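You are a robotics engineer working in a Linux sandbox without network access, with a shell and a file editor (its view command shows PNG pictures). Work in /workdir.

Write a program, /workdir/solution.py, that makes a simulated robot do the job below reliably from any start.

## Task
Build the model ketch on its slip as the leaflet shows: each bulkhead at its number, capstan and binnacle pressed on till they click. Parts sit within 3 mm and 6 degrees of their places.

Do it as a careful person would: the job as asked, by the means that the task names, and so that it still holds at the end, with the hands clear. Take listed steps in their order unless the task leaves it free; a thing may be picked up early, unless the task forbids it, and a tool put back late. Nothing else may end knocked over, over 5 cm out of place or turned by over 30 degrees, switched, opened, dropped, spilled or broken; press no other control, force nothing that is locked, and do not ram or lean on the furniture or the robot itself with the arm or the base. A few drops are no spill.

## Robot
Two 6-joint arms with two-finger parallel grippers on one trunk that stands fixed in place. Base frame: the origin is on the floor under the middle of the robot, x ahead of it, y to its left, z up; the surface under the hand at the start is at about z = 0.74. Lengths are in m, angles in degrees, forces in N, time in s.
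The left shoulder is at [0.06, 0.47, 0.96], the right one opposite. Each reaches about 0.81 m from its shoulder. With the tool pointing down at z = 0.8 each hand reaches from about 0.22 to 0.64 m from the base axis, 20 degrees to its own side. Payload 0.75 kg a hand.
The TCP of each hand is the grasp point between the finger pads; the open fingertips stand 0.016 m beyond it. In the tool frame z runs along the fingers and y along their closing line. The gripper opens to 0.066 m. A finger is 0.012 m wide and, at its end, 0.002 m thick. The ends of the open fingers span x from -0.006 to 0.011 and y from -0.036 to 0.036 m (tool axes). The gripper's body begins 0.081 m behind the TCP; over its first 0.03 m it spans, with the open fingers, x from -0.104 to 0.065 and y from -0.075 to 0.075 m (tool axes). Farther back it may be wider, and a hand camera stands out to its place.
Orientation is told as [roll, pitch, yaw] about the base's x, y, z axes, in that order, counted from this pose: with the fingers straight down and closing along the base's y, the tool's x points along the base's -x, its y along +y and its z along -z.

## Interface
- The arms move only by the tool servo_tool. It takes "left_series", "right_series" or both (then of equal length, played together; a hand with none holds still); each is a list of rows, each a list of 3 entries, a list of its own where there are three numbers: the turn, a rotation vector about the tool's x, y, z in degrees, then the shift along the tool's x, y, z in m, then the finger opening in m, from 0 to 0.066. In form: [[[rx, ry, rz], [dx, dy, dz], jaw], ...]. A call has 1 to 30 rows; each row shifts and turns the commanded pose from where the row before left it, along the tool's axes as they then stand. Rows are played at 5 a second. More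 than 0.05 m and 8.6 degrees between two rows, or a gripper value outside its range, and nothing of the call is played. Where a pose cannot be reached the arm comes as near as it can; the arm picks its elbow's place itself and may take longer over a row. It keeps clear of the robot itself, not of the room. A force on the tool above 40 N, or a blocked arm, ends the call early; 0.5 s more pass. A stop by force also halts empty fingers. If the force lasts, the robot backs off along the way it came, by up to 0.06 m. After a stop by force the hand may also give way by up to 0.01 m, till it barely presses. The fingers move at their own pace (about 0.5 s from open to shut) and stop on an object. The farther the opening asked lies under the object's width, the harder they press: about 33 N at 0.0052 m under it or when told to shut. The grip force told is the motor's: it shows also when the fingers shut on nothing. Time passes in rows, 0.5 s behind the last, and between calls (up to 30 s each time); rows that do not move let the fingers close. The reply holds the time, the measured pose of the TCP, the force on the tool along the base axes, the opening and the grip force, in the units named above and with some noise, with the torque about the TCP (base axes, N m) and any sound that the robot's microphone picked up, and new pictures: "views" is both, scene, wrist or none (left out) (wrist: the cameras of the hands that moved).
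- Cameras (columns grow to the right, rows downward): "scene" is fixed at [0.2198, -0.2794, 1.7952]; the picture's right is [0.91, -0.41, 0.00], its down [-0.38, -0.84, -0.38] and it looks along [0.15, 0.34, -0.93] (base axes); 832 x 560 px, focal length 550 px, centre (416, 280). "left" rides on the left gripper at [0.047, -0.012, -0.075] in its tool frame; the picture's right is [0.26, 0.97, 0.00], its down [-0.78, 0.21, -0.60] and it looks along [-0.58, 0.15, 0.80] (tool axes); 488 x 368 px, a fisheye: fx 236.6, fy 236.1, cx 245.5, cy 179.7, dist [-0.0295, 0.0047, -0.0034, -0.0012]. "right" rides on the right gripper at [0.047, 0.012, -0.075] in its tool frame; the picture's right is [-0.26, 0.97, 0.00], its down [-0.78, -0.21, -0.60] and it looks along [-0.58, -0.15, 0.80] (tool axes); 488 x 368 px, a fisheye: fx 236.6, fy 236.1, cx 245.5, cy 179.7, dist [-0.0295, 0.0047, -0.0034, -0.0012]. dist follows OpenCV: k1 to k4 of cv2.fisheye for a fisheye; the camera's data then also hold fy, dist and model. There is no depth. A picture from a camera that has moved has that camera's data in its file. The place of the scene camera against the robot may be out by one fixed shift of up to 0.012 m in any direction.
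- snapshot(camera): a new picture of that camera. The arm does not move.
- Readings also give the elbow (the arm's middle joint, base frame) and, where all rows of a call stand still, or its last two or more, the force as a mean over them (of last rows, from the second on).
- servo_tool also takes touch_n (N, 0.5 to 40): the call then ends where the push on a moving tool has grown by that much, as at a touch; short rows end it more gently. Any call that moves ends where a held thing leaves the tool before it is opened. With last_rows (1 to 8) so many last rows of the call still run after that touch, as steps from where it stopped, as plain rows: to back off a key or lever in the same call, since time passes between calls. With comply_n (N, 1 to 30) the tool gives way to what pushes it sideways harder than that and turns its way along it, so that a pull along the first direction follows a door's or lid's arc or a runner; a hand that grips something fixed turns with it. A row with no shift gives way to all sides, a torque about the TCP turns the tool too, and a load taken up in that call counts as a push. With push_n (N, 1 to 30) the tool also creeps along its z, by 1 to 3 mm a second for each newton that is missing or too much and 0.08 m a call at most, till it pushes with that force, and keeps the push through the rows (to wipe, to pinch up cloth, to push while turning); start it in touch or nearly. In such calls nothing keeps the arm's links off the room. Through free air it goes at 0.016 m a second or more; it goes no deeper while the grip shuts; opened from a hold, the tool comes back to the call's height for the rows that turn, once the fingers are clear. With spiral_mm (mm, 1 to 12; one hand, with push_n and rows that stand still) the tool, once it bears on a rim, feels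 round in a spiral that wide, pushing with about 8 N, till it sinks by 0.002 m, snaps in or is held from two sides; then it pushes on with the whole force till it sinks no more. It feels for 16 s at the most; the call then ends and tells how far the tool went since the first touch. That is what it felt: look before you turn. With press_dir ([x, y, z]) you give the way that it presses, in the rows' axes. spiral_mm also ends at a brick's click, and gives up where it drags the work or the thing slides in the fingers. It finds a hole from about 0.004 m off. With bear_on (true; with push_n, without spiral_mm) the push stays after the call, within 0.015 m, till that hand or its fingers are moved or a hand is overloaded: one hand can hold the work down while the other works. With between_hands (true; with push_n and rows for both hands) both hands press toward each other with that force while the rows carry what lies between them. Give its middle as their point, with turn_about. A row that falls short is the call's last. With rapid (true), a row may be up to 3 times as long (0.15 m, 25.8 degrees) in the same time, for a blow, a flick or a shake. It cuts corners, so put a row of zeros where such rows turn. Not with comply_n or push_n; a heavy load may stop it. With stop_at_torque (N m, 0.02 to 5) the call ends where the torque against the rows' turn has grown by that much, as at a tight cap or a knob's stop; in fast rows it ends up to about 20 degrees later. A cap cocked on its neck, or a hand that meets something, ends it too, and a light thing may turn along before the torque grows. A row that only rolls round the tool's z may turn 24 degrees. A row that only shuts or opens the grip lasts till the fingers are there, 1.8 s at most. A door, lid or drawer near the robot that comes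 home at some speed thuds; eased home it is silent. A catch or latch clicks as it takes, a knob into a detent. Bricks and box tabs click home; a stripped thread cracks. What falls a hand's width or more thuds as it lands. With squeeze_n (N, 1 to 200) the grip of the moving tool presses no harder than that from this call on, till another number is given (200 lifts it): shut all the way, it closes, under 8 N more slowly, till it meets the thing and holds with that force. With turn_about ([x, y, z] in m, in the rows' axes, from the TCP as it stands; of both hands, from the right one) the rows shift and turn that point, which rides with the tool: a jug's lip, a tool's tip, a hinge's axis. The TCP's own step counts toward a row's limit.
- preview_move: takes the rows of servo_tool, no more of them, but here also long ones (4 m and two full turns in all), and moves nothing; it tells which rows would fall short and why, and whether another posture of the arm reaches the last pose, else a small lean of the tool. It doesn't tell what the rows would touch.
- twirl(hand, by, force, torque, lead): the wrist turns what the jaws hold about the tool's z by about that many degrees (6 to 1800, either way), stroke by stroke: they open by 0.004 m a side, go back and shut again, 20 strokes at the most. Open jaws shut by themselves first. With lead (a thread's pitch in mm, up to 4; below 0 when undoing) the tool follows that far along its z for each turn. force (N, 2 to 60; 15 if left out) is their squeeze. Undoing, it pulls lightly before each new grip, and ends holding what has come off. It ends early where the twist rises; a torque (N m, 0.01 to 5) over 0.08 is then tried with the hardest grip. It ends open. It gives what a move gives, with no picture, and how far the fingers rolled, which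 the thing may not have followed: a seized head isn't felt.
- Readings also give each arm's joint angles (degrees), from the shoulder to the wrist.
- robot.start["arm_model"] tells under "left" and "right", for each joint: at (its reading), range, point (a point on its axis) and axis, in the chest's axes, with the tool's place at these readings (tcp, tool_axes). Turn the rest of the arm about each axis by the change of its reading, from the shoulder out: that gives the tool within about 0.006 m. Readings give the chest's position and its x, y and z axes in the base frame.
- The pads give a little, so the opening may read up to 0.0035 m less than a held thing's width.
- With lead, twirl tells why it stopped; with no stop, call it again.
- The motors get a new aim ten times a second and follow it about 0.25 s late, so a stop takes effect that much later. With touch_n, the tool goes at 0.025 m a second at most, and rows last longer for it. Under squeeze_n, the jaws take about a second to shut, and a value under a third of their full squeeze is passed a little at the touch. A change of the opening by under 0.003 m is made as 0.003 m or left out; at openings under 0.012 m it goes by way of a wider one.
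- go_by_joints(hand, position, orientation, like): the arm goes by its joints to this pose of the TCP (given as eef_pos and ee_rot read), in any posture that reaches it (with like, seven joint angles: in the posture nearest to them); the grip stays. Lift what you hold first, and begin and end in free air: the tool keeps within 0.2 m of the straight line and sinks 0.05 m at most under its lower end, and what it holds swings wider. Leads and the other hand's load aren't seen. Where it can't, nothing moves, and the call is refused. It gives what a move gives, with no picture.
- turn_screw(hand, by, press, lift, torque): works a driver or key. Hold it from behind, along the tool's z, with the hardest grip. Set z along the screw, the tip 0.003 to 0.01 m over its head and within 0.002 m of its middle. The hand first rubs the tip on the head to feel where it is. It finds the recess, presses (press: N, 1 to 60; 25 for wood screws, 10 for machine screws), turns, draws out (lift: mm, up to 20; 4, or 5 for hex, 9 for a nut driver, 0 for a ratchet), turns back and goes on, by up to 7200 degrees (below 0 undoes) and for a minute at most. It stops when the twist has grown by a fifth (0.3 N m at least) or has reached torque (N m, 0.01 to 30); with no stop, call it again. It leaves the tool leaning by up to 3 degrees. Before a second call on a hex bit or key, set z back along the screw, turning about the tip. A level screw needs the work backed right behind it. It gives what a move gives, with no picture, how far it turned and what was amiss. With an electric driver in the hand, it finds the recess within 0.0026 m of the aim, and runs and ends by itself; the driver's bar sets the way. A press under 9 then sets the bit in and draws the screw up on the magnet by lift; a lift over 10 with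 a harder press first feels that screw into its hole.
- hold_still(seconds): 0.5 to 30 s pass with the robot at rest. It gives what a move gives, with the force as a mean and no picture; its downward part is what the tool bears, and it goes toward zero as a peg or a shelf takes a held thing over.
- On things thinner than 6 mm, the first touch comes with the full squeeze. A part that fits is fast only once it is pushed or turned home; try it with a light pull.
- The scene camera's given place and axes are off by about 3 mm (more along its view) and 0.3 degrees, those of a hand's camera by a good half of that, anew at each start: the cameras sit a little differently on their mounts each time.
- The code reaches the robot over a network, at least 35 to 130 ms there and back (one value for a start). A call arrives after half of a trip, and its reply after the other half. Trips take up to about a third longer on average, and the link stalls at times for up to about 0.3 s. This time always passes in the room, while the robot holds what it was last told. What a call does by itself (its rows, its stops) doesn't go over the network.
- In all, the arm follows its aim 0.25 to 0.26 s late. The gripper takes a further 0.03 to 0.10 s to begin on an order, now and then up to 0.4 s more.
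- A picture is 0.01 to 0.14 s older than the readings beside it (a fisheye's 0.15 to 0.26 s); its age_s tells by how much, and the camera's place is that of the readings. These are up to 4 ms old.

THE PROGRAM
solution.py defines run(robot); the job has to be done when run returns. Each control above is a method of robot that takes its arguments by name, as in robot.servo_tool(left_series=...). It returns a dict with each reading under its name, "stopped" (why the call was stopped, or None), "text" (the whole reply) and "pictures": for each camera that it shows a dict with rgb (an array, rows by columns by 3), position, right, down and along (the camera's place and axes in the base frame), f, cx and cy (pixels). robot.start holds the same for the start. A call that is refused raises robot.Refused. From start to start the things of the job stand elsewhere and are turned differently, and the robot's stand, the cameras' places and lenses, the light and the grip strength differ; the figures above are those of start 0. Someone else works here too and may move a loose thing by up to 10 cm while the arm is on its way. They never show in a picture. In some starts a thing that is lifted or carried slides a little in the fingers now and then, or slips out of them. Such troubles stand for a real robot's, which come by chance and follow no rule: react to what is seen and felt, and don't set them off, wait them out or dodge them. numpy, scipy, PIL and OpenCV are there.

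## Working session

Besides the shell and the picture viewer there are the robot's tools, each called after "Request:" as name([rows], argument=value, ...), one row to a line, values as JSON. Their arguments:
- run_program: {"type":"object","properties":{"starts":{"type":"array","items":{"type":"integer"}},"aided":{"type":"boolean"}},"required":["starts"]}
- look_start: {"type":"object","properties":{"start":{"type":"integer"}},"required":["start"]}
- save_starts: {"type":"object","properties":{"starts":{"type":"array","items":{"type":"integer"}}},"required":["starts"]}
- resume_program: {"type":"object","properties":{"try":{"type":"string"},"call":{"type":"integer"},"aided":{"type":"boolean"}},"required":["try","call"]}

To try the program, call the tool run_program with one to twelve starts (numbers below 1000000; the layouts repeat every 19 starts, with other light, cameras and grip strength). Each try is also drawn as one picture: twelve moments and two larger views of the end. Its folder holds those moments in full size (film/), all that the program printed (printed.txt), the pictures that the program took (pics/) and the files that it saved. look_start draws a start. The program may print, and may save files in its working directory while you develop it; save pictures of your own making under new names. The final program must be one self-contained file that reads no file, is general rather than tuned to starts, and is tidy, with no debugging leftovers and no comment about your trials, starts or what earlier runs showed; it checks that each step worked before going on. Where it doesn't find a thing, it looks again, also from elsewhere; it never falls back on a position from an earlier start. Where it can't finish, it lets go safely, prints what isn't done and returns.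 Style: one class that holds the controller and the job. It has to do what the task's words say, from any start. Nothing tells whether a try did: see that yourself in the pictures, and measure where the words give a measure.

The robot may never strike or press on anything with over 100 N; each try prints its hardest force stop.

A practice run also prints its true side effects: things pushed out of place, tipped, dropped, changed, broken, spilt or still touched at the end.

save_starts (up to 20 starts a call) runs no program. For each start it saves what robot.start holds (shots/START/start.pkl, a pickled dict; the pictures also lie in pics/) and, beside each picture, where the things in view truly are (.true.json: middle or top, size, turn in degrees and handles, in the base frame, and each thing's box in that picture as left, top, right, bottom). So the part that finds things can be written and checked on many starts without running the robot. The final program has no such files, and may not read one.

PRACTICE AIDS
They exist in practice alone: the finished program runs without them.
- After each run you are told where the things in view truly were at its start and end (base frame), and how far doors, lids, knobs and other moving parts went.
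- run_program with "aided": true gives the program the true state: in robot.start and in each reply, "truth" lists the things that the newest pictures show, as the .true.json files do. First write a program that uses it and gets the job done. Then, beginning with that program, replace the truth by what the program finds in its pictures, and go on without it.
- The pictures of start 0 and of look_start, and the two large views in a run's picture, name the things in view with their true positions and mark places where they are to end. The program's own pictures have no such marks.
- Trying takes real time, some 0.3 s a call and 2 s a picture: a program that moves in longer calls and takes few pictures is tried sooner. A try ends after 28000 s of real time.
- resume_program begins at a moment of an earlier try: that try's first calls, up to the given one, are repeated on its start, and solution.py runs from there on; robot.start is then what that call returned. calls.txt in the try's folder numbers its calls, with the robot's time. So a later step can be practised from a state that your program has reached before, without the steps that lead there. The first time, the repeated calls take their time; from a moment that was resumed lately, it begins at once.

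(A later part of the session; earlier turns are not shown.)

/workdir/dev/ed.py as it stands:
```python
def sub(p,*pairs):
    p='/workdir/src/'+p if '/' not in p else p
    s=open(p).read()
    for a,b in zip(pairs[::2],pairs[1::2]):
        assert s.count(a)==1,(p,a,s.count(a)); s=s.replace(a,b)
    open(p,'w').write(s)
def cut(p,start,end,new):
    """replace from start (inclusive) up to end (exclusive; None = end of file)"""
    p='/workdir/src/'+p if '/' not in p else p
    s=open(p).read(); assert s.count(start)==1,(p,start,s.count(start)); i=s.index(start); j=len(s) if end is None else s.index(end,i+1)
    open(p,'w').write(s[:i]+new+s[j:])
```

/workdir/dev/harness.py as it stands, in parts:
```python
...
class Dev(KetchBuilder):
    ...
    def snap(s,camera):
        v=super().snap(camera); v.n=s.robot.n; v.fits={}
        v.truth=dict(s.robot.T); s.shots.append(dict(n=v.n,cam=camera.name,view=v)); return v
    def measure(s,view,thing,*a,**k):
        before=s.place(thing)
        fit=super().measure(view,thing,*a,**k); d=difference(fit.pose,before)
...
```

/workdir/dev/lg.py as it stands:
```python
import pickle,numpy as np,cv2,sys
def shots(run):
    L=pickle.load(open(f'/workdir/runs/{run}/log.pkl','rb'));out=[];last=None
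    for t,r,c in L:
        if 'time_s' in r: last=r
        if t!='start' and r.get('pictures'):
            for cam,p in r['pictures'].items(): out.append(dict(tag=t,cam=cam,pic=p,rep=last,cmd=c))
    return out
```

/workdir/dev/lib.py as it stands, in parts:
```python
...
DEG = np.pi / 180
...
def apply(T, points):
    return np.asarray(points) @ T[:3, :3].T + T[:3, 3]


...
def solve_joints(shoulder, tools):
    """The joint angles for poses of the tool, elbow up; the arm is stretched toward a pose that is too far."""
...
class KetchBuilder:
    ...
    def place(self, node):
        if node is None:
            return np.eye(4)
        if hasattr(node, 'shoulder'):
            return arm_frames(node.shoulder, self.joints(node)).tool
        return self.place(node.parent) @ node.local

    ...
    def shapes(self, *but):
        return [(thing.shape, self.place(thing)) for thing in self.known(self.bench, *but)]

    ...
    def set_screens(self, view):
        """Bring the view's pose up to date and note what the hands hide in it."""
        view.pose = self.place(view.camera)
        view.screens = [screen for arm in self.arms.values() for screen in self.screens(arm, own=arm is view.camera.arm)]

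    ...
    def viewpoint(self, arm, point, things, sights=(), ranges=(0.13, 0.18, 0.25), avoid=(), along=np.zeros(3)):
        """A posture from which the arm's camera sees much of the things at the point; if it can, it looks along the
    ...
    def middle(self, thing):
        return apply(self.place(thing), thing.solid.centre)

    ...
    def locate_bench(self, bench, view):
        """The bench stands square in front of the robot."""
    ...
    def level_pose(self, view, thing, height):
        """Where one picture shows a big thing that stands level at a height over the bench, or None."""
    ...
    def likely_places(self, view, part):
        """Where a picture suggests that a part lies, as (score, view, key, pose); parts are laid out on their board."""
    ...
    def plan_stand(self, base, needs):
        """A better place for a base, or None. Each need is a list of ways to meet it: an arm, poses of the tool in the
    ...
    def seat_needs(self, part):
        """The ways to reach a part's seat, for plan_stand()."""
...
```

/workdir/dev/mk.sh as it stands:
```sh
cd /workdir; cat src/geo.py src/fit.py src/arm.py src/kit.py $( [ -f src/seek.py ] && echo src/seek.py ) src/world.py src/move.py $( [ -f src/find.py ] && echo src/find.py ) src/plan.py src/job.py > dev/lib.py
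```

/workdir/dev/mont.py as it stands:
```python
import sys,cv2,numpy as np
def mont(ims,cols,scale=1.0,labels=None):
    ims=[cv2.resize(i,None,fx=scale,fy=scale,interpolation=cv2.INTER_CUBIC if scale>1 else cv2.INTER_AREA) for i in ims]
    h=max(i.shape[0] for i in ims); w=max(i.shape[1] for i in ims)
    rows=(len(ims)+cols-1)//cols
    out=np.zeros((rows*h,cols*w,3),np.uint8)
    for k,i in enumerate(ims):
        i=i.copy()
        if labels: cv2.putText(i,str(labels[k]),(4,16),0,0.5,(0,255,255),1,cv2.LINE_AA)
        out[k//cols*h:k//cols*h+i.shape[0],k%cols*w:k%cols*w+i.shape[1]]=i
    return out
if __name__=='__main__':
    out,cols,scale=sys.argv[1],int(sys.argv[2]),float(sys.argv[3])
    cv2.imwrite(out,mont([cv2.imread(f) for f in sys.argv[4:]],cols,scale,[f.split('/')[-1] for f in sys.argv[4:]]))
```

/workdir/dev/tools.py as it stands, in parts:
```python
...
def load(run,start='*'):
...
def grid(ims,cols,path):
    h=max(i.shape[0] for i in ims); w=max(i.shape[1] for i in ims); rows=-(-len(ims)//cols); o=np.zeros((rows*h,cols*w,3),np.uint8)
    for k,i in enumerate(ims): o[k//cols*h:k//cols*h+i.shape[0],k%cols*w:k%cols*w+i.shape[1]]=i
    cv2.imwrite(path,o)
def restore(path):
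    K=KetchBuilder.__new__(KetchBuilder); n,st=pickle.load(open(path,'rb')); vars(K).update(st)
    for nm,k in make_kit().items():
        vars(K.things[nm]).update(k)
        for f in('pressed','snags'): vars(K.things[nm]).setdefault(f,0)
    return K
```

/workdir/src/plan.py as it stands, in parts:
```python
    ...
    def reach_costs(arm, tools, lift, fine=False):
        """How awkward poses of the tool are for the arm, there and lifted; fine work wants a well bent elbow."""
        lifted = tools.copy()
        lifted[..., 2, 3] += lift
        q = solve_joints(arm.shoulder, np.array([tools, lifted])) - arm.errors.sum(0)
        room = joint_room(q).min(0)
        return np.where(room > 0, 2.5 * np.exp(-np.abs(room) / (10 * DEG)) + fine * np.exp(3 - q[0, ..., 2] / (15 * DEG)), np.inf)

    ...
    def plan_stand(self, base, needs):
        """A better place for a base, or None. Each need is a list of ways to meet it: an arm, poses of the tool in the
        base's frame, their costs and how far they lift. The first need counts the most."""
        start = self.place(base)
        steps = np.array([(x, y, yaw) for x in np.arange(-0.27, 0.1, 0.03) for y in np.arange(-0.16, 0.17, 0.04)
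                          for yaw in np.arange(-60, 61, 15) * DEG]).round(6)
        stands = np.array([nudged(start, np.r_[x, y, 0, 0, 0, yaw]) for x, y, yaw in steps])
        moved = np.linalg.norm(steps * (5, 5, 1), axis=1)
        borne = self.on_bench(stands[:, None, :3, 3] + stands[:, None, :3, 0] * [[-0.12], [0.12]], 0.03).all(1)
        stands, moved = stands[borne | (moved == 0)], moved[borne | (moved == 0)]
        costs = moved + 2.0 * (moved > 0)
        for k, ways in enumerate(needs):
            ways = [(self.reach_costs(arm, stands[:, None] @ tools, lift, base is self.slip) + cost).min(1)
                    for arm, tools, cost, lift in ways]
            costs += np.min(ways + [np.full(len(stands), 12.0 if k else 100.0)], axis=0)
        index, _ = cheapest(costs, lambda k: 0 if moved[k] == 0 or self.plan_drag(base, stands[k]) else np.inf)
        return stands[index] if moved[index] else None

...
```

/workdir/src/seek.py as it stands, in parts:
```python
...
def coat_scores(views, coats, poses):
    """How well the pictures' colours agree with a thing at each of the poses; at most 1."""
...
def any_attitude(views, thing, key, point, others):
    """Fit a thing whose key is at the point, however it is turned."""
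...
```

Request:
run_program(starts=[1,2,3,4,5,6,7,8,9,10], aided=true)

```text
start 1: the program ran to its end; ended at 160 s after 43 calls; force stops 0; side effects: none; picture: runs/023_start1/film.png
truly, at the start (base frame, m): keel building slip middle [0.515, 0.043, 0.791], turned -96.0 degrees; bulkhead middle [0.424, 0.389, 0.773], turned 0.0 degrees; bulkhead middle [0.556, 0.388, 0.773], turned 0.0 degrees; bulkhead middle [0.336, 0.39, 0.773], turned 0.0 degrees; bulkhead middle [0.6, 0.388, 0.773], turned 0.0 degrees; bulkhead middle [0.468, 0.389, 0.773], turned 0.0 degrees; bulkhead middle [0.38, 0.39, 0.773], turned 0.0 degrees; bulkhead middle [0.512, 0.389, 0.773], turned 0.0 degrees; ship deck middle [0.46, -0.234, 0.76], turned 2.0 degrees; ship cabin middle [0.302, -0.358, 0.761], turned -25.0 degrees; dinghy middle [0.446, -0.352, 0.756], turned 64.0 degrees; short mast middle [0.551, -0.348, 0.816], turned -88.0 degrees; tall mast middle [0.601, -0.346, 0.841], turned -88.0 degrees; capstan middle [0.499, -0.365, 0.761], turned -122.0 degrees; binnacle middle [0.58, -0.397, 0.753], turned -92.0 degrees; ship fittings board middle [0.464, -0.282, 0.755], turned -88.0 degrees
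truly, at the end (base frame, m): keel building slip middle [0.515, 0.043, 0.791], turned -96.0 degrees; bulkhead middle [0.424, 0.389, 0.773], turned 0.0 degrees; bulkhead middle [0.556, 0.388, 0.773], turned 0.0 degrees; bulkhead middle [0.336, 0.39, 0.773], turned 0.0 degrees; bulkhead middle [0.6, 0.388, 0.773], turned 0.0 degrees; bulkhead middle [0.468, 0.389, 0.773], turned 0.0 degrees; bulkhead middle [0.38, 0.39, 0.773], turned 0.0 degrees; bulkhead middle [0.512, 0.389, 0.773], turned 0.0 degrees; ship deck middle [0.46, -0.234, 0.76], turned 2.0 degrees; ship cabin middle [0.302, -0.358, 0.761], turned -25.0 degrees; dinghy middle [0.446, -0.352, 0.756], turned 64.0 degrees; short mast middle [0.551, -0.348, 0.816], turned -88.0 degrees; tall mast middle [0.601, -0.346, 0.841], turned -88.0 degrees; capstan middle [0.499, -0.365, 0.761], turned -122.0 degrees; binnacle middle [0.58, -0.397, 0.753], turned -92.0 degrees; ship fittings board middle [0.464, -0.282, 0.755], turned -88.0 degrees

start 2: the program ran to its end; ended at 133 s after 41 calls; force stops 0; side effects: none; picture: runs/023_start2/film.png
truly, at the start (base frame, m): keel building slip middle [0.475, 0.065, 0.791], turned 102.0 degrees; bulkhead middle [0.41, 0.365, 0.773], turned -2.0 degrees; bulkhead middle [0.542, 0.36, 0.773], turned -2.0 degrees; bulkhead middle [0.322, 0.369, 0.773], turned -2.0 degrees; bulkhead middle [0.586, 0.358, 0.773], turned -2.0 degrees; bulkhead middle [0.454, 0.364, 0.773], turned -2.0 degrees; bulkhead middle [0.366, 0.367, 0.773], turned -2.0 degrees; bulkhead middle [0.498, 0.362, 0.773], turned -2.0 degrees; ship deck middle [0.453, -0.242, 0.76], turned 0.0 degrees; ship cabin middle [0.385, -0.372, 0.761], turned -160.0 degrees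; dinghy middle [0.31, -0.41, 0.753], turned -167.0 degrees; short mast middle [0.54, -0.358, 0.816], turned -90.0 degrees; tall mast middle [0.59, -0.358, 0.841], turned -90.0 degrees; capstan middle [0.452, -0.433, 0.751], turned -5.0 degrees; binnacle middle [0.516, -0.413, 0.749], turned -15.0 degrees; ship fittings board middle [0.455, -0.29, 0.755], turned -90.0 degrees
truly, at the end (base frame, m): keel building slip middle [0.475, 0.065, 0.791], turned 102.0 degrees; bulkhead middle [0.41, 0.365, 0.773], turned -2.0 degrees; bulkhead middle [0.542, 0.36, 0.773], turned -2.0 degrees; bulkhead middle [0.322, 0.369, 0.773], turned -2.0 degrees; bulkhead middle [0.586, 0.358, 0.773], turned -2.0 degrees; bulkhead middle [0.454, 0.364, 0.773], turned -2.0 degrees; bulkhead middle [0.366, 0.367, 0.773], turned -2.0 degrees; bulkhead middle [0.498, 0.362, 0.773], turned -2.0 degrees; ship deck middle [0.453, -0.242, 0.76], turned 0.0 degrees; ship cabin middle [0.385, -0.372, 0.761], turned -160.0 degrees; dinghy middle [0.31, -0.41, 0.753], turned -167.0 degrees; short mast middle [0.54, -0.358, 0.816], turned -90.0 degrees; tall mast middle [0.59, -0.358, 0.841], turned -90.0 degrees; capstan middle [0.452, -0.433, 0.751], turned -5.0 degrees; binnacle middle [0.516, -0.413, 0.749], turned -15.0 degrees; bulkhead board middle [0.454, 0.364, 0.75], turned -92.0 degrees

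start 3: the program ran to its end; ended at 133 s after 41 calls; force stops 0; side effects: none; picture: runs/023_start3/film.png
truly, at the start (base frame, m): keel building slip middle [0.509, 0.045, 0.791], turned -88.0 degrees; bulkhead middle [0.427, 0.404, 0.773], turned -11.0 degrees; bulkhead middle [0.556, 0.379, 0.773], turned -11.0 degrees; bulkhead middle [0.34, 0.421, 0.773], turned -11.0 degrees; bulkhead middle [0.599, 0.37, 0.773], turned -11.0 degrees; bulkhead middle [0.47, 0.396, 0.773], turned -11.0 degrees; bulkhead middle [0.383, 0.413, 0.773], turned -11.0 degrees; bulkhead middle [0.513, 0.387, 0.773], turned -11.0 degrees; ship deck middle [0.457, -0.226, 0.76], turned 1.0 degrees; ship cabin middle [0.298, -0.379, 0.761], turned 43.0 degrees; dinghy middle [0.392, -0.341, 0.756], turned -89.0 degrees; short mast middle [0.545, -0.342, 0.816], turned -89.0 degrees; tall mast middle [0.595, -0.341, 0.841], turned -89.0 degrees; capstan middle [0.462, -0.412, 0.753], turned 167.0 degrees; binnacle middle [0.508, -0.415, 0.749], turned -86.0 degrees; bulkhead board middle [0.47, 0.396, 0.75], turned -101.0 degrees
truly, at the end (base frame, m): keel building slip middle [0.509, 0.045, 0.791], turned -88.0 degrees; bulkhead middle [0.427, 0.404, 0.773], turned -11.0 degrees; bulkhead middle [0.556, 0.379, 0.773], turned -11.0 degrees; bulkhead middle [0.34, 0.421, 0.773], turned -11.0 degrees; bulkhead middle [0.599, 0.37, 0.773], turned -11.0 degrees; bulkhead middle [0.47, 0.396, 0.773], turned -11.0 degrees; bulkhead middle [0.383, 0.413, 0.773], turned -11.0 degrees; bulkhead middle [0.513, 0.387, 0.773], turned -11.0 degrees; ship deck middle [0.457, -0.226, 0.76], turned 1.0 degrees; ship cabin middle [0.298, -0.379, 0.761], turned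 43.0 degrees; dinghy middle [0.392, -0.341, 0.756], turned -89.0 degrees; short mast middle [0.545, -0.342, 0.816], turned -89.0 degrees; tall mast middle [0.595, -0.341, 0.841], turned -89.0 degrees; capstan middle [0.462, -0.412, 0.753], turned 167.0 degrees; binnacle middle [0.508, -0.415, 0.749], turned -86.0 degrees; bulkhead board middle [0.47, 0.396, 0.75], turned -101.0 degrees

start 4: the program ran to its end; ended at 140 s after 40 calls; force stops 0; side effects: none; picture: runs/023_start4/film.png
truly, at the start (base frame, m): keel building slip middle [0.561, 0.032, 0.791], turned -88.0 degrees; bulkhead middle [0.416, 0.413, 0.773], turned -4.0 degrees; bulkhead middle [0.548, 0.404, 0.773], turned -4.0 degrees; bulkhead middle [0.328, 0.419, 0.773], turned -4.0 degrees; bulkhead middle [0.591, 0.401, 0.773], turned -4.0 degrees; bulkhead middle [0.46, 0.41, 0.773], turned -4.0 degrees; bulkhead middle [0.372, 0.416, 0.773], turned -4.0 degrees; bulkhead middle [0.504, 0.407, 0.773], turned -4.0 degrees; ship deck middle [0.453, -0.242, 0.76], turned 0.0 degrees; ship cabin middle [0.274, -0.334, 0.758], turned 80.0 degrees; dinghy middle [0.387, -0.356, 0.756], turned -90.0 degrees; short mast middle [0.54, -0.358, 0.816], turned -90.0 degrees; tall mast middle [0.59, -0.358, 0.841], turned -90.0 degrees; capstan middle [0.479, -0.372, 0.761], turned -132.0 degrees; binnacle middle [0.578, -0.414, 0.749], turned 141.0 degrees; ship fittings board middle [0.455, -0.29, 0.755], turned -90.0 degrees
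truly, at the end (base frame, m): keel building slip middle [0.561, 0.032, 0.791], turned -88.0 degrees; bulkhead middle [0.416, 0.413, 0.773], turned -4.0 degrees; bulkhead middle [0.548, 0.404, 0.773], turned -4.0 degrees; bulkhead middle [0.328, 0.419, 0.773], turned -4.0 degrees; bulkhead middle [0.591, 0.401, 0.773], turned -4.0 degrees; bulkhead middle [0.46, 0.41, 0.773], turned -4.0 degrees; bulkhead middle [0.372, 0.416, 0.773], turned -4.0 degrees; bulkhead middle [0.504, 0.407, 0.773], turned -4.0 degrees; ship deck middle [0.453, -0.242, 0.76], turned 0.0 degrees; ship cabin middle [0.274, -0.334, 0.758], turned 80.0 degrees; dinghy middle [0.387, -0.356, 0.756], turned -90.0 degrees; short mast middle [0.54, -0.358, 0.816], turned -90.0 degrees; tall mast middle [0.59, -0.358, 0.841], turned -90.0 degrees; capstan middle [0.479, -0.372, 0.761], turned -132.0 degrees; binnacle middle [0.578, -0.414, 0.749], turned 141.0 degrees; bulkhead board middle [0.46, 0.41, 0.75], turned -94.0 degrees

start 5: the program did not end by itself; ended at 107 s after 33 calls; force stops 0; side effects: none; picture: runs/023_start5/film.png
truly, at the start (base frame, m): keel building slip middle [0.614, 0.097, 0.791], turned -91.0 degrees; bulkhead middle [0.517, 0.43, 0.773], turned 7.0 degrees; bulkhead middle [0.648, 0.447, 0.773], turned 7.0 degrees; bulkhead middle [0.429, 0.418, 0.773], turned 7.0 degrees; bulkhead middle [0.691, 0.452, 0.773], turned 7.0 degrees; bulkhead middle [0.56, 0.435, 0.773], turned 7.0 degrees; bulkhead middle [0.473, 0.424, 0.773], turned 7.0 degrees; bulkhead middle [0.604, 0.441, 0.773], turned 7.0 degrees; ship deck middle [0.556, -0.186, 0.76], turned -1.0 degrees; ship cabin middle [0.377, -0.309, 0.758], turned 157.0 degrees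; dinghy middle [0.487, -0.298, 0.756], turned -91.0 degrees; short mast middle [0.64, -0.304, 0.816], turned -91.0 degrees; tall mast middle [0.69, -0.305, 0.841], turned -91.0 degrees; capstan middle [0.557, -0.369, 0.751], turned 1.0 degrees; binnacle middle [0.608, -0.351, 0.753], turned -79.0 degrees; ship fittings board middle [0.557, -0.234, 0.755], turned -91.0 degrees
truly, at the end (base frame, m): keel building slip middle [0.614, 0.097, 0.791], turned -91.0 degrees; bulkhead middle [0.517, 0.43, 0.773], turned 7.0 degrees; bulkhead middle [0.648, 0.447, 0.773], turned 7.0 degrees; bulkhead middle [0.429, 0.418, 0.773], turned 7.0 degrees; bulkhead middle [0.691, 0.452, 0.773], turned 7.0 degrees; bulkhead middle [0.56, 0.435, 0.773], turned 7.0 degrees; bulkhead middle [0.473, 0.424, 0.773], turned 7.0 degrees; bulkhead middle [0.604, 0.441, 0.773], turned 7.0 degrees; ship deck middle [0.556, -0.186, 0.76], turned -1.0 degrees; ship cabin middle [0.377, -0.309, 0.758], turned 157.0 degrees; dinghy middle [0.487, -0.298, 0.756], turned -91.0 degrees; short mast middle [0.64, -0.304, 0.816], turned -91.0 degrees; tall mast middle [0.69, -0.305, 0.841], turned -91.0 degrees; capstan middle [0.557, -0.369, 0.751], turned 1.0 degrees; binnacle middle [0.608, -0.351, 0.753], turned -79.0 degrees; ship fittings board middle [0.557, -0.234, 0.755], turned -91.0 degrees

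start 6: the program ran to its end; ended at 175 s after 56 calls; force stops 0; side effects: none; picture: runs/023_start6/film.png
truly, at the start (base frame, m): keel building slip middle [0.499, 0.03, 0.791], turned -87.0 degrees; bulkhead middle [0.442, 0.375, 0.773], turned 0.0 degrees; bulkhead middle [0.574, 0.375, 0.773], turned 0.0 degrees; bulkhead middle [0.354, 0.375, 0.773], turned 0.0 degrees; bulkhead middle [0.618, 0.375, 0.773], turned 0.0 degrees; bulkhead middle [0.486, 0.375, 0.773], turned 0.0 degrees; bulkhead middle [0.398, 0.375, 0.773], turned 0.0 degrees; bulkhead middle [0.53, 0.375, 0.773], turned 0.0 degrees; ship deck middle [0.45, -0.248, 0.76], turned -1.0 degrees; ship cabin middle [0.277, -0.394, 0.759], turned -50.0 degrees; dinghy middle [0.382, -0.41, 0.755], turned -72.0 degrees; short mast middle [0.536, -0.365, 0.816], turned -91.0 degrees; tall mast middle [0.586, -0.366, 0.841], turned -91.0 degrees; capstan middle [0.433, -0.38, 0.761], turned -91.0 degrees; binnacle middle [0.605, -0.414, 0.753], turned -61.0 degrees; bulkhead board middle [0.486, 0.375, 0.75], turned -90.0 degrees
truly, at the end (base frame, m): keel building slip middle [0.499, 0.03, 0.791], turned -87.0 degrees; bulkhead middle [0.442, 0.375, 0.773], turned 0.0 degrees; bulkhead middle [0.574, 0.375, 0.773], turned 0.0 degrees; bulkhead middle [0.354, 0.375, 0.773], turned 0.0 degrees; bulkhead middle [0.618, 0.375, 0.773], turned 0.0 degrees; bulkhead middle [0.486, 0.375, 0.773], turned 0.0 degrees; bulkhead middle [0.398, 0.375, 0.773], turned 0.0 degrees; bulkhead middle [0.53, 0.375, 0.773], turned 0.0 degrees; ship deck middle [0.45, -0.248, 0.76], turned -1.0 degrees; ship cabin middle [0.277, -0.394, 0.759], turned -50.0 degrees; dinghy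 middle [0.382, -0.41, 0.755], turned -72.0 degrees; short mast middle [0.536, -0.365, 0.816], turned -91.0 degrees; tall mast middle [0.586, -0.366, 0.841], turned -91.0 degrees; capstan middle [0.433, -0.38, 0.761], turned -91.0 degrees; binnacle middle [0.605, -0.414, 0.753], turned -61.0 degrees; bulkhead board middle [0.486, 0.375, 0.75], turned -90.0 degrees

start 7: the program ran to its end; ended at 166 s after 46 calls; force stops 0; side effects: none; picture: runs/023_start7/film.png
truly, at the start (base frame, m): keel building slip middle [0.418, 0.085, 0.791], turned -89.0 degrees; bulkhead middle [0.375, 0.441, 0.773], turned 4.0 degrees; bulkhead middle [0.507, 0.45, 0.773], turned 4.0 degrees; bulkhead middle [0.287, 0.434, 0.773], turned 4.0 degrees; bulkhead middle [0.551, 0.453, 0.773], turned 4.0 degrees; bulkhead middle [0.419, 0.444, 0.773], turned 4.0 degrees; bulkhead middle [0.331, 0.437, 0.773], turned 4.0 degrees; bulkhead middle [0.463, 0.447, 0.773], turned 4.0 degrees; ship deck middle [0.408, -0.215, 0.76], turned -3.0 degrees; ship cabin middle [0.248, -0.35, 0.761], turned 36.0 degrees; dinghy middle [0.354, -0.297, 0.756], turned -179.0 degrees; short mast middle [0.488, -0.336, 0.816], turned -93.0 degrees; tall mast middle [0.538, -0.339, 0.841], turned -93.0 degrees; capstan middle [0.402, -0.297, 0.761], turned -93.0 degrees; binnacle middle [0.453, -0.331, 0.757], turned -89.0 degrees; ship fittings board middle [0.407, -0.263, 0.755], turned -93.0 degrees
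truly, at the end (base frame, m): keel building slip middle [0.418, 0.085, 0.791], turned -89.0 degrees; bulkhead middle [0.375, 0.441, 0.773], turned 4.0 degrees; bulkhead middle [0.507, 0.45, 0.773], turned 4.0 degrees; bulkhead middle [0.287, 0.434, 0.773], turned 4.0 degrees; bulkhead middle [0.551, 0.453, 0.773], turned 4.0 degrees; bulkhead middle [0.419, 0.444, 0.773], turned 4.0 degrees; bulkhead middle [0.331, 0.437, 0.773], turned 4.0 degrees; bulkhead middle [0.463, 0.447, 0.773], turned 4.0 degrees; ship deck middle [0.408, -0.215, 0.76], turned -3.0 degrees; ship cabin middle [0.248, -0.35, 0.761], turned 36.0 degrees; dinghy middle [0.354, -0.297, 0.756], turned -179.0 degrees; short mast middle [0.488, -0.336, 0.816], turned -93.0 degrees; tall mast middle [0.538, -0.339, 0.841], turned -93.0 degrees; capstan middle [0.402, -0.297, 0.761], turned -93.0 degrees; binnacle middle [0.468, -0.293, 0.757], turned 6.0 degrees; ship fittings board middle [0.407, -0.263, 0.755], turned -93.0 degrees

start 8: the program ran to its end; ended at 142 s after 40 calls; force stops 0; side effects: none; picture: runs/023_start8/film.png
truly, at the start (base frame, m): keel building slip middle [0.462, 0.099, 0.791], turned -74.0 degrees; bulkhead middle [0.413, 0.443, 0.773], turned 5.0 degrees; bulkhead middle [0.544, 0.454, 0.773], turned 5.0 degrees; bulkhead middle [0.325, 0.436, 0.773], turned 5.0 degrees; bulkhead middle [0.588, 0.457, 0.773], turned 5.0 degrees; bulkhead middle [0.457, 0.447, 0.773], turned 5.0 degrees; bulkhead middle [0.369, 0.439, 0.773], turned 5.0 degrees; bulkhead middle [0.501, 0.45, 0.773], turned 5.0 degrees; ship deck middle [0.453, -0.192, 0.76], turned 0.0 degrees; ship cabin middle [0.305, -0.354, 0.76], turned -22.0 degrees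; dinghy middle [0.38, -0.294, 0.756], turned 93.0 degrees; short mast middle [0.54, -0.308, 0.816], turned -90.0 degrees; tall mast middle [0.59, -0.308, 0.841], turned -90.0 degrees; capstan middle [0.411, -0.38, 0.751], turned 12.0 degrees; binnacle middle [0.475, -0.363, 0.752], turned -70.0 degrees; ship fittings board middle [0.455, -0.24, 0.755], turned -90.0 degrees
truly, at the end (base frame, m): keel building slip middle [0.462, 0.099, 0.791], turned -74.0 degrees; bulkhead middle [0.413, 0.443, 0.773], turned 5.0 degrees; bulkhead middle [0.544, 0.454, 0.773], turned 5.0 degrees; bulkhead middle [0.325, 0.436, 0.773], turned 5.0 degrees; bulkhead middle [0.588, 0.457, 0.773], turned 5.0 degrees; bulkhead middle [0.457, 0.447, 0.773], turned 5.0 degrees; bulkhead middle [0.369, 0.439, 0.773], turned 5.0 degrees; bulkhead middle [0.501, 0.45, 0.773], turned 5.0 degrees; ship deck middle [0.453, -0.192, 0.76], turned 0.0 degrees; ship cabin middle [0.305, -0.354, 0.76], turned -22.0 degrees; dinghy middle [0.38, -0.294, 0.756], turned 93.0 degrees; short mast middle [0.54, -0.308, 0.816], turned -90.0 degrees; tall mast middle [0.59, -0.308, 0.841], turned -90.0 degrees; capstan middle [0.411, -0.38, 0.751], turned 12.0 degrees; binnacle middle [0.475, -0.363, 0.752], turned -70.0 degrees; bulkhead board middle [0.457, 0.447, 0.75], turned -85.0 degrees

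start 9: the program ran to its end; ended at 144 s after 43 calls; force stops 0; side effects: none; picture: runs/023_start9/film.png
truly, at the start (base frame, m): keel building slip middle [0.539, 0.054, 0.791], turned -93.0 degrees; bulkhead middle [0.407, 0.391, 0.773], turned 6.0 degrees; bulkhead middle [0.539, 0.404, 0.773], turned 6.0 degrees; bulkhead middle [0.32, 0.382, 0.773], turned 6.0 degrees; bulkhead middle [0.583, 0.408, 0.773], turned 6.0 degrees; bulkhead middle [0.451, 0.395, 0.773], turned 6.0 degrees; bulkhead middle [0.364, 0.386, 0.773], turned 6.0 degrees; bulkhead middle [0.495, 0.4, 0.773], turned 6.0 degrees; ship deck middle [0.435, -0.244, 0.76], turned 1.0 degrees; ship cabin middle [0.298, -0.373, 0.761], turned -18.0 degrees; dinghy middle [0.37, -0.359, 0.756], turned -89.0 degrees; short mast middle [0.523, -0.359, 0.816], turned -89.0 degrees; tall mast middle [0.573, -0.358, 0.841], turned -89.0 degrees; capstan middle [0.421, -0.376, 0.761], turned -89.0 degrees; binnacle middle [0.508, -0.435, 0.749], turned 116.0 degrees; bulkhead board middle [0.451, 0.395, 0.75], turned -84.0 degrees
truly, at the end (base frame, m): keel building slip middle [0.539, 0.054, 0.791], turned -93.0 degrees; bulkhead middle [0.407, 0.391, 0.773], turned 6.0 degrees; bulkhead middle [0.539, 0.404, 0.773], turned 6.0 degrees; bulkhead middle [0.32, 0.382, 0.773], turned 6.0 degrees; bulkhead middle [0.583, 0.408, 0.773], turned 6.0 degrees; bulkhead middle [0.451, 0.395, 0.773], turned 6.0 degrees; bulkhead middle [0.364, 0.386, 0.773], turned 6.0 degrees; bulkhead middle [0.495, 0.4, 0.773], turned 6.0 degrees; ship deck middle [0.435, -0.244, 0.76], turned 1.0 degrees; ship cabin middle [0.298, -0.373, 0.761], turned -18.0 degrees; dinghy middle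 [0.37, -0.359, 0.756], turned -89.0 degrees; short mast middle [0.523, -0.359, 0.816], turned -89.0 degrees; tall mast middle [0.573, -0.358, 0.841], turned -89.0 degrees; capstan middle [0.421, -0.376, 0.761], turned -89.0 degrees; binnacle middle [0.508, -0.435, 0.749], turned 116.0 degrees; ship fittings board middle [0.437, -0.292, 0.755], turned -89.0 degrees

start 10: the program did not end by itself; ended at 106 s after 36 calls; force stops 0; side effects: none; picture: runs/023_start10/film.png
truly, at the start (base frame, m): keel building slip middle [0.539, 0.085, 0.791], turned -81.0 degrees; bulkhead middle [0.489, 0.427, 0.773], turned 2.0 degrees; bulkhead middle [0.621, 0.432, 0.773], turned 2.0 degrees; bulkhead middle [0.401, 0.423, 0.773], turned 2.0 degrees; bulkhead middle [0.665, 0.434, 0.773], turned 2.0 degrees; bulkhead middle [0.533, 0.429, 0.773], turned 2.0 degrees; bulkhead middle [0.445, 0.425, 0.773], turned 2.0 degrees; bulkhead middle [0.577, 0.43, 0.773], turned 2.0 degrees; ship deck middle [0.505, -0.213, 0.76], turned 4.0 degrees; ship cabin middle [0.367, -0.357, 0.761], turned 77.0 degrees; dinghy middle [0.557, -0.359, 0.756], turned 120.0 degrees; short mast middle [0.6, -0.323, 0.816], turned -86.0 degrees; tall mast middle [0.65, -0.319, 0.841], turned -86.0 degrees; capstan middle [0.451, -0.338, 0.761], turned 138.0 degrees; binnacle middle [0.494, -0.342, 0.757], turned -34.0 degrees; ship fittings board middle [0.511, -0.261, 0.755], turned -86.0 degrees
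truly, at the end (base frame, m): keel building slip middle [0.539, 0.085, 0.791], turned -81.0 degrees; bulkhead middle [0.489, 0.427, 0.773], turned 2.0 degrees; bulkhead middle [0.621, 0.432, 0.773], turned 2.0 degrees; bulkhead middle [0.401, 0.423, 0.773], turned 2.0 degrees; bulkhead middle [0.665, 0.434, 0.773], turned 2.0 degrees; bulkhead middle [0.533, 0.429, 0.773], turned 2.0 degrees; bulkhead middle [0.445, 0.425, 0.773], turned 2.0 degrees; bulkhead middle [0.577, 0.43, 0.773], turned 2.0 degrees; ship deck middle [0.505, -0.213, 0.76], turned 4.0 degrees; ship cabin middle [0.367, -0.357, 0.761], turned 77.0 degrees; dinghy middle [0.557, -0.359, 0.756], turned 120.0 degrees; short mast middle [0.6, -0.323, 0.816], turned -86.0 degrees; tall mast middle [0.65, -0.319, 0.841], turned -86.0 degrees; capstan middle [0.451, -0.338, 0.761], turned 138.0 degrees; binnacle middle [0.494, -0.342, 0.757], turned -34.0 degrees; bulkhead board middle [0.533, 0.429, 0.75], turned -88.0 degrees
```

```bash
cd /workdir; for k in 5 10; do echo "== $k"; ls runs/023_start$k; tail -3 runs/023_start$k/steps.txt | cut -c1-150; tail -c 400 runs/023_start$k/printed.txt; tail -2 runs/023_start$k/calls.txt; done; for k in 1 2 3 4 6 7 8 9; do echo "$k: $(grep -c examine runs/023_start$k/log.txt) ex; $(tail -1 runs/023_start$k/log.txt)"; grep -v "^$" runs/023_start$k/printed.txt | head -3; done; free -m
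```

```text
== 5
calls.txt
film
film.png
log.txt
pics
printed.txt
solution.py
steps.txt
[30] look arr [binnacle] [arr]
[30] travel right arr
[33]    see right board 0.60/134 ok 1.7mm 0.3deg
32 107.3 s servo_tool
33 107.4 s snapshot
== 10
calls.txt
film
film.png
log.txt
pics
printed.txt
solution.py
steps.txt
[33] look arr [cabin] [arr]
[33] travel right arr
[36]    see right board 0.75/164 ok 0.5mm 0.2deg
35 106.0 s servo_tool
36 106.2 s snapshot
1: 4 ex; [43] calls 43 pictures 17 sim 160 real 515 cpu 52
2: 4 ex; [41] calls 41 pictures 17 sim 132 real 510 cpu 58
3: 4 ex; [41] calls 41 pictures 17 sim 132 real 507 cpu 57
4: 4 ex; [40] calls 40 pictures 17 sim 139 real 506 cpu 55
6: 5 ex; [56] calls 56 pictures 23 sim 175 real 547 cpu 53
looking for the binnacle: no camera has a place to look from
looking for the binnacle: no camera has a place to look from
7: 4 ex; [46] calls 46 pictures 17 sim 166 real 518 cpu 54
8: 4 ex; [40] calls 40 pictures 17 sim 141 real 517 cpu 54
9: 4 ex; [43] calls 43 pictures 17 sim 144 real 515 cpu 57
               total        used        free      shared  buff/cache   available
Mem:            3984         347        3526          13         332        3637
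Swap:              0           0           0
```

```bash
cd /workdir && dmesg 2>/dev/null | tail -3 | cut -c1-200; sed -n 70,113p src/seek.py; cat > dev/c24.py <<'E'
import resource,tracemalloc
from tools import *
def rss(t): print(t,resource.getrusage(0).ru_maxrss//1024,'MB, traced peak',tracemalloc.get_traced_memory()[1]>>20,'now',tracemalloc.get_traced_memory()[0]>>20); tracemalloc.reset_peak()
tracemalloc.start()
rss('import')
K=restore('/workdir/runs/023_start2/cp_survey.pkl'); rss('restore')
V=load(23,2); rss('load')
v=V[0]; v.camera=K.scene; K.set_screens(v)
K.level_pose(v,K.slip,0); rss('level slip')
K.locate_bench(K.bench,v); rss('bench')
p=K.things['cabin']; K.likely_places(v,p); rss('likely')
S=[i for i,w in enumerate(V) if 'cabin' in getattr(w,'fits',{})][0]
key=p.coats[0]; any_attitude(V[S-1:S+1],p,key,apply(K.place(p),key.centre),K.shapes(p)); rss('any')
K.viewpoint(K.arms['right'],K.middle(p),[p]); rss('viewpoint')
K.plan_stand(K.slip,[K.seat_needs(o) for o in K.parts[7:]]); rss('stand')
E
cd dev; python3 c24.py
```

```text
def coat_scores(views, coats, poses):
    """How well the pictures' colours agree with a thing at each of the poses; at most 1."""
    axes, origins = poses[:, :3, :3], poses[:, None, :3, 3]
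    angles = np.arange(12) * np.pi / 6
    total = weights = 1e-6
    for view, coat in ((view, coat) for view in views for coat in coats):
        def shown(points):
            return sample(colour_map(view, coat.colour), project(view, points @ axes.transpose(0, 2, 1) + origins))

        sight = unit((view.pose[:3, 3] - origins) @ axes - coat.centre)
        slant = np.maximum(np.sum(coat.normals * sight, 2), 0)
        facing = np.minimum(3 * slant, 1)
        score = np.sum(facing * shown(coat.points), 1) / (facing.sum(1) + 1e-6)
        if coat.outlined:
            first = unit(np.cross(sight, (0.5, 0.6, 0.7)))
            ways = np.cos(angles)[:, None] * first + np.sin(angles)[:, None] * np.cross(sight, first)
            margin = 1.5 * MM + 0.04 * coat.size + 0.8 * np.linalg.norm(origins - view.pose[:3, 3], axis=2, keepdims=True) / view.focal[0]
            ring = coat.corners[np.argmax(ways @ coat.corners.T, 2)] + margin * ways
            score = score - shown(np.concatenate([ring, (ring + np.roll(ring, 1, 1)) / 2], 1)).mean(1)
        weight = np.sqrt(slant.mean(1) * coat.area) * (2 if coat.key else 1)
        total, weights = total + weight * score, weights + weight
    return total / weights


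def scatter(thing, poses, spread, random):
    """The poses, each shifted and turned about the thing's middle by a random step of the spread."""
    steps, out = random.normal(size=(len(poses), spread.shape[1])) @ spread.T, poses.copy()
    out[:, :3, :3] = Rotation.from_rotvec(steps[:, 3:]).as_matrix() @ poses[:, :3, :3]
    out[:, :3, 3] += steps[:, :3] + (poses - out)[:, :3, :3] @ thing.solid.centre
    return out


def climb(views, thing, poses, spread, keep):
    """Take the poses whose colours agree best and improve them by random steps; gives them best first, with their scores."""
    random = np.random.default_rng(0)
    poses = poses[np.argsort(-coat_scores(views, thing.coats, poses))[:keep]]
    for scale in (1, 1, 0.6, 0.6, 0.35, 0.2):
        trials = scatter(thing, np.repeat(poses, 24, 0), scale * spread, random)
        trials[::24] = poses
        scores = coat_scores(views, thing.coats, trials).reshape(-1, 24)
        poses, scores = trials[scores.argmax(1) + 24 * np.arange(len(scores))], scores.max(1)
    return poses[np.argsort(-scores)], np.sort(scores)[::-1]


import 79 MB, traced peak 0 now 0
restore 92 MB, traced peak 9 now 7
load 145 MB, traced peak 59 now 57
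level slip 271 MB, traced peak 169 now 121
bench 271 MB, traced peak 171 now 123
likely 271 MB, traced peak 136 now 124
any 299 MB, traced peak 189 now 133
viewpoint 299 MB, traced peak 133 now 133
stand 337 MB, traced peak 240 now 133
```

```bash
cd /workdir/dev && cat > /tmp/e2.py <<'E'
from ed import *
sub('seek.py','''    axes, origins = poses[:, :3, :3], poses[:, None, :3, 3]
    angles''','''    if len(poses) > 1000:
        return np.concatenate([coat_scores(views, coats, some) for some in np.array_split(poses, len(poses) // 1000 + 1)])
    axes, origins = poses[:, :3, :3], poses[:, None, :3, 3]
    angles''')
sub('plan.py',"""            ways = [(self.reach_costs(arm, stands[:, None] @ tools, lift, base is self.slip) + cost).min(1)
                    for arm, tools, cost, lift in ways]""","""            ways = [np.concatenate([(self.reach_costs(arm, some[:, None] @ tools, lift, base is self.slip) + cost).min(1)
                                    for some in np.array_split(stands, len(stands) // 60 + 1)]) for arm, tools, cost, lift in ways]""")
sub('/workdir/dev/harness.py',"""v.truth=dict(s.robot.T); s.shots.append(dict(n=v.n,cam=camera.name,view=v)); return v""",
"""v.truth=dict(s.robot.T); s.shots.append(dict(n=v.n,cam=camera.name,view=v))
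        if len(s.shots)>4: x=s.shots[-5]; x['view']=Record(**{k:w for k,w in vars(x['view']).items() if k not in('smooth','screens','camera','maps','tones','free')})
        return v""")
E
PYTHONPATH=. python3 /tmp/e2.py; sh mk.sh; sed -n 25,48p ../src/seek.py; sed -n 41,55p ../src/fit.py; cd ..; for k in 1 2 3 4 6 7 8 9; do grep errs runs/023_start$k/log.txt | sed 's/array//g; s/  */ /g' | cut -c1-260; done; grep -v "   see" runs/023_start6/steps.txt | sed -n '/found capstan/,/found binnacle/p' | cut -c1-110 | head -30
```

```text
def balance(view):
    """Express a picture's colours against the wood in it, and note where it shows nothing but the hands."""
    pixels = project(view, grid_points(np.arange(0.25, 0.65, 0.01), np.arange(-0.6, 0.6, 0.01), [TABLE]))
    shades = np.log(sample(view.smooth, pixels[in_picture(view, pixels)]) + 10)
    red, green, blue = shades.T
    wood = shades[(0 < red - green) & (red - green < 0.3) & (0.08 < green - blue) & (green - blue < 0.6) & (green > 4)]
    tones = np.log(view.smooth + 10) - (np.median(wood, 0) if len(wood) > 20 else np.log([170, 148, 115]))
    view.tones = np.dstack([tones[..., 0] - tones[..., 1], tones[..., 2] - tones[..., 1], tones.mean(2)]).astype(np.float32)
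    height, width = view.rgb.shape[:2]
    pixels = grid_points(np.arange(1.5, height, 4), np.arange(1.5, width, 4))[:, ::-1]
    far = view.pose[:3, 3] + pixel_rays(view, pixels) * (0.2 if view.fisheye else 1.1)
    free = (in_picture(view, pixels, 2) & in_sight(view, far)).reshape(height // 4, width // 4)
    view.free = cv2.resize(free.astype(np.float32), (width, height))


def colour_map(view, colour):
    """How much each pixel looks like a colour of the palette."""
    if colour not in view.maps:
        if not hasattr(view, 'tones'):
            balance(view)
        miss = (view.tones - np.clip(view.tones, *np.float32(PALETTE[colour]).T)) / np.float32((0.05, 0.05, 0.15))
        view.maps[colour] = np.exp(-np.sum(miss ** 2, 2) / 2) * view.free + 0.25 * (1 - view.free)
    return view.maps[colour]

def edge_maps(view, width):
    """For eight directions, how strong an edge lies near each pixel."""
    if width in view.maps:
        return view.maps[width]
    gx, gy = (cv2.Sobel(view.smooth, cv2.CV_32F, *d) / 8 for d in ((1, 0), (0, 1)))
    xx, xy, yy = (gx * gx).sum(2), (gx * gy).sum(2), (gy * gy).sum(2)
    size = np.sqrt(xx + yy)
    twice = np.arctan2(2 * xy, xx - yy)
    maps = []
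    for k in range(8):
        strong = (size / (size + 12) * np.maximum(np.cos(twice - k * np.pi / 4), 0) ** 2).astype(np.float32)
        maps.append(cv2.GaussianBlur(strong, (0, 0), width) - cv2.GaussianBlur(strong, (0, 0), 4 * width))
    return view.maps.setdefault(width, np.array(maps))


[43] errs {'deck': ([ 3.3, 1.9, -0.7]), 'capstan': ([ 4.2, 2. , -0.8]), 'binnacle': ([ 5.6, 1.8, -0.7]), 'cabin': ([2.2, 2.5, 0.6]), 'dinghy': ([2.5, 2.5, 0.9]), 'short mast': ([1.2, 2.1, 1.1]), 'tall mast': ([2.4, 0.6, 1.1])}
[41] errs {'deck': ([ 1.2, 0.5, -2.4]), 'capstan': ([ 1.4, 0.6, -1.3]), 'binnacle': ([2.4, 0.7, 0.6]), 'cabin': ([ 0.9, -0.1, -0.3]), 'dinghy': ([ 0.5, -1.8, 0.9]), 'short mast': ([ 0.4, -0.7, 1.2]), 'tall mast': ([0.4, 0.2, 1.3])}
[41] errs {'deck': ([-2.7, 2.6, -1.4]), 'capstan': ([-1.7, 4.9, -0. ]), 'binnacle': ([-0.8, 5.4, -0.4]), 'cabin': ([-2.6, 3.4, -0.2]), 'dinghy': ([-1.2, 3.9, 1.9]), 'short mast': ([-2.6, 5.9, 1.1]), 'tall mast': ([-2.8, 5.4, 1. ])}
[40] errs {'deck': ([-4.3, 0.7, -1.2]), 'capstan': ([-4.7, 1.5, -0.1]), 'binnacle': ([-5.3, 1.5, -1.9]), 'cabin': ([-4.3, -0.9, -0.5]), 'dinghy': ([-5.1, 0.2, 0.9]), 'short mast': ([-4.8, 0.6, 1.3]), 'tall mast': ([-5.3, 1.6, 1.3])}
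[46] errs {'deck': ([ 0.7, 2. , -2.3]), 'capstan': ([-0.3, 1.7, 0.5]), 'binnacle': ([-0.4, 1.7, 0.2]), 'cabin': ([-0.9, 1. , -0.1]), 'dinghy': ([0.3, 0.9, 1.4]), 'short mast': ([0.1, 1.7, 1. ]), 'tall mast': ([-0.1, 2.2, 0.9])}
[40] errs {'deck': ([-8.4, 6.7, -2.4]), 'capstan': ([-7.2, 6.9, -1.9]), 'binnacle': ([-5.6, 9.4, -1.2]), 'cabin': ([-5.3, 5.6, 0.3]), 'dinghy': ([-7.8, 5.8, 3.7]), 'short mast': ([-7.5, 8.1, 1.2]), 'tall mast': ([-7.2, 8.3, 1.3])}
[43] errs {'deck': ([-5.2, 0.6, -1.4]), 'capstan': ([-6.6, 1. , 0.2]), 'binnacle': ([-5.5, 0.9, 0.2]), 'cabin': ([-5.6, 1.7, -0.3]), 'dinghy': ([-6.2, 1.5, 1.5]), 'short mast': ([-5.6, 0.8, 0.9]), 'tall mast': ([-5.5, 0.1, 1. ])}
[27] found capstan (0.436 -0.376 0.748 y-21 t0) [3.4 4.4 0.1] 29s
[27] examine rec binnacle rec (0.594 -0.400 0.774 y4 t0)
[27] look arr [binnacle] []
[27] travel right arr
[29] look arr [binnacle] [arr]
[29] overview
[29] travel left arr
[30] REPLY servo_tool None ['the left upper arm leant on something, up to 9 N']
[30] travel right arr
[31] REPLY servo_tool None ['the left upper arm leant on something, up to 15 N']
[32] REPLY servo_tool None ['the left upper arm leant on something, up to 16 N']
[33] examine rec binnacle rec (0.594 -0.401 0.758 y-7 t90)
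[33] look arr [binnacle] []
[33] travel right arr
[34] REPLY servo_tool None ['the left upper arm leant on something, up to 18 N']
[35] look arr [binnacle] [arr]
[35] look arr
[35] travel right arr
[36] REPLY servo_tool None ['the left upper arm leant on something, up to 23 N']
[37] look arr
[37] travel right arr
[38] REPLY servo_tool None ['the left upper arm leant on something, up to 24 N']
[39] examine rec binnacle rec (0.456 -0.006 0.758 y-139 t90)
[39] look arr [binnacle] []
[39] travel left arr
[40] REPLY servo_tool None ['the left upper arm leant on something, up to 24 N']
[41] look arr [binnacle] [arr]
[41] travel left arr
[44] examine rec binnacle rec (0.475 -0.007 0.758 y-20 t90)
[44] look arr [binnacle] []
```

```bash
cd /workdir && grep -l "leant" runs/0*/steps.txt runs/0*/log.txt 2>/dev/null | sort -u | head -20; cat > dev/c25.py <<'E'
from tools import *
V=load(23,6)
for v in V:
    if hasattr(v,'hands') and (v.cam=='scene' or v.n in(35,37)):
        print(v.n,v.cam,{n:(solve_joints(np.array([.06,.47*(1 if n=='left' else -1),.96]),T)/DEG).round() for n,(w,T,_) in v.hands.items()}, v.poses['bench'][:3,3])
S=[v for v in V if v.cam=='scene']; print([v.n for v in S])
grid([v.rgb[:,:,::-1] for v in S[:2]],2,'/workdir/v/a.png')
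E
cd dev; python3 c25.py
```

```text
runs/013_start7/log.txt
runs/013_start7/steps.txt
runs/023_start6/log.txt
runs/023_start6/steps.txt
5 scene {'left': array([-90., -33., 120.,  -0.,  85.,  -0.]), 'right': array([ -0., -33., 120.,  -0.,  85.,  -0.])} [0.64  0.046 0.74 ]
35 right {'left': array([-90., -32., 121.,   0.,  85.,  -0.]), 'right': array([  -0.,   22.,  105.,   30.,   30., -107.])} [0.642 0.044 0.74 ]
37 right {'left': array([-90., -32., 121.,   0.,  85.,  -0.]), 'right': array([ -19.,    6.,  115.,   29.,   70., -114.])} [0.642 0.044 0.74 ]
[5, 33, 56]
```

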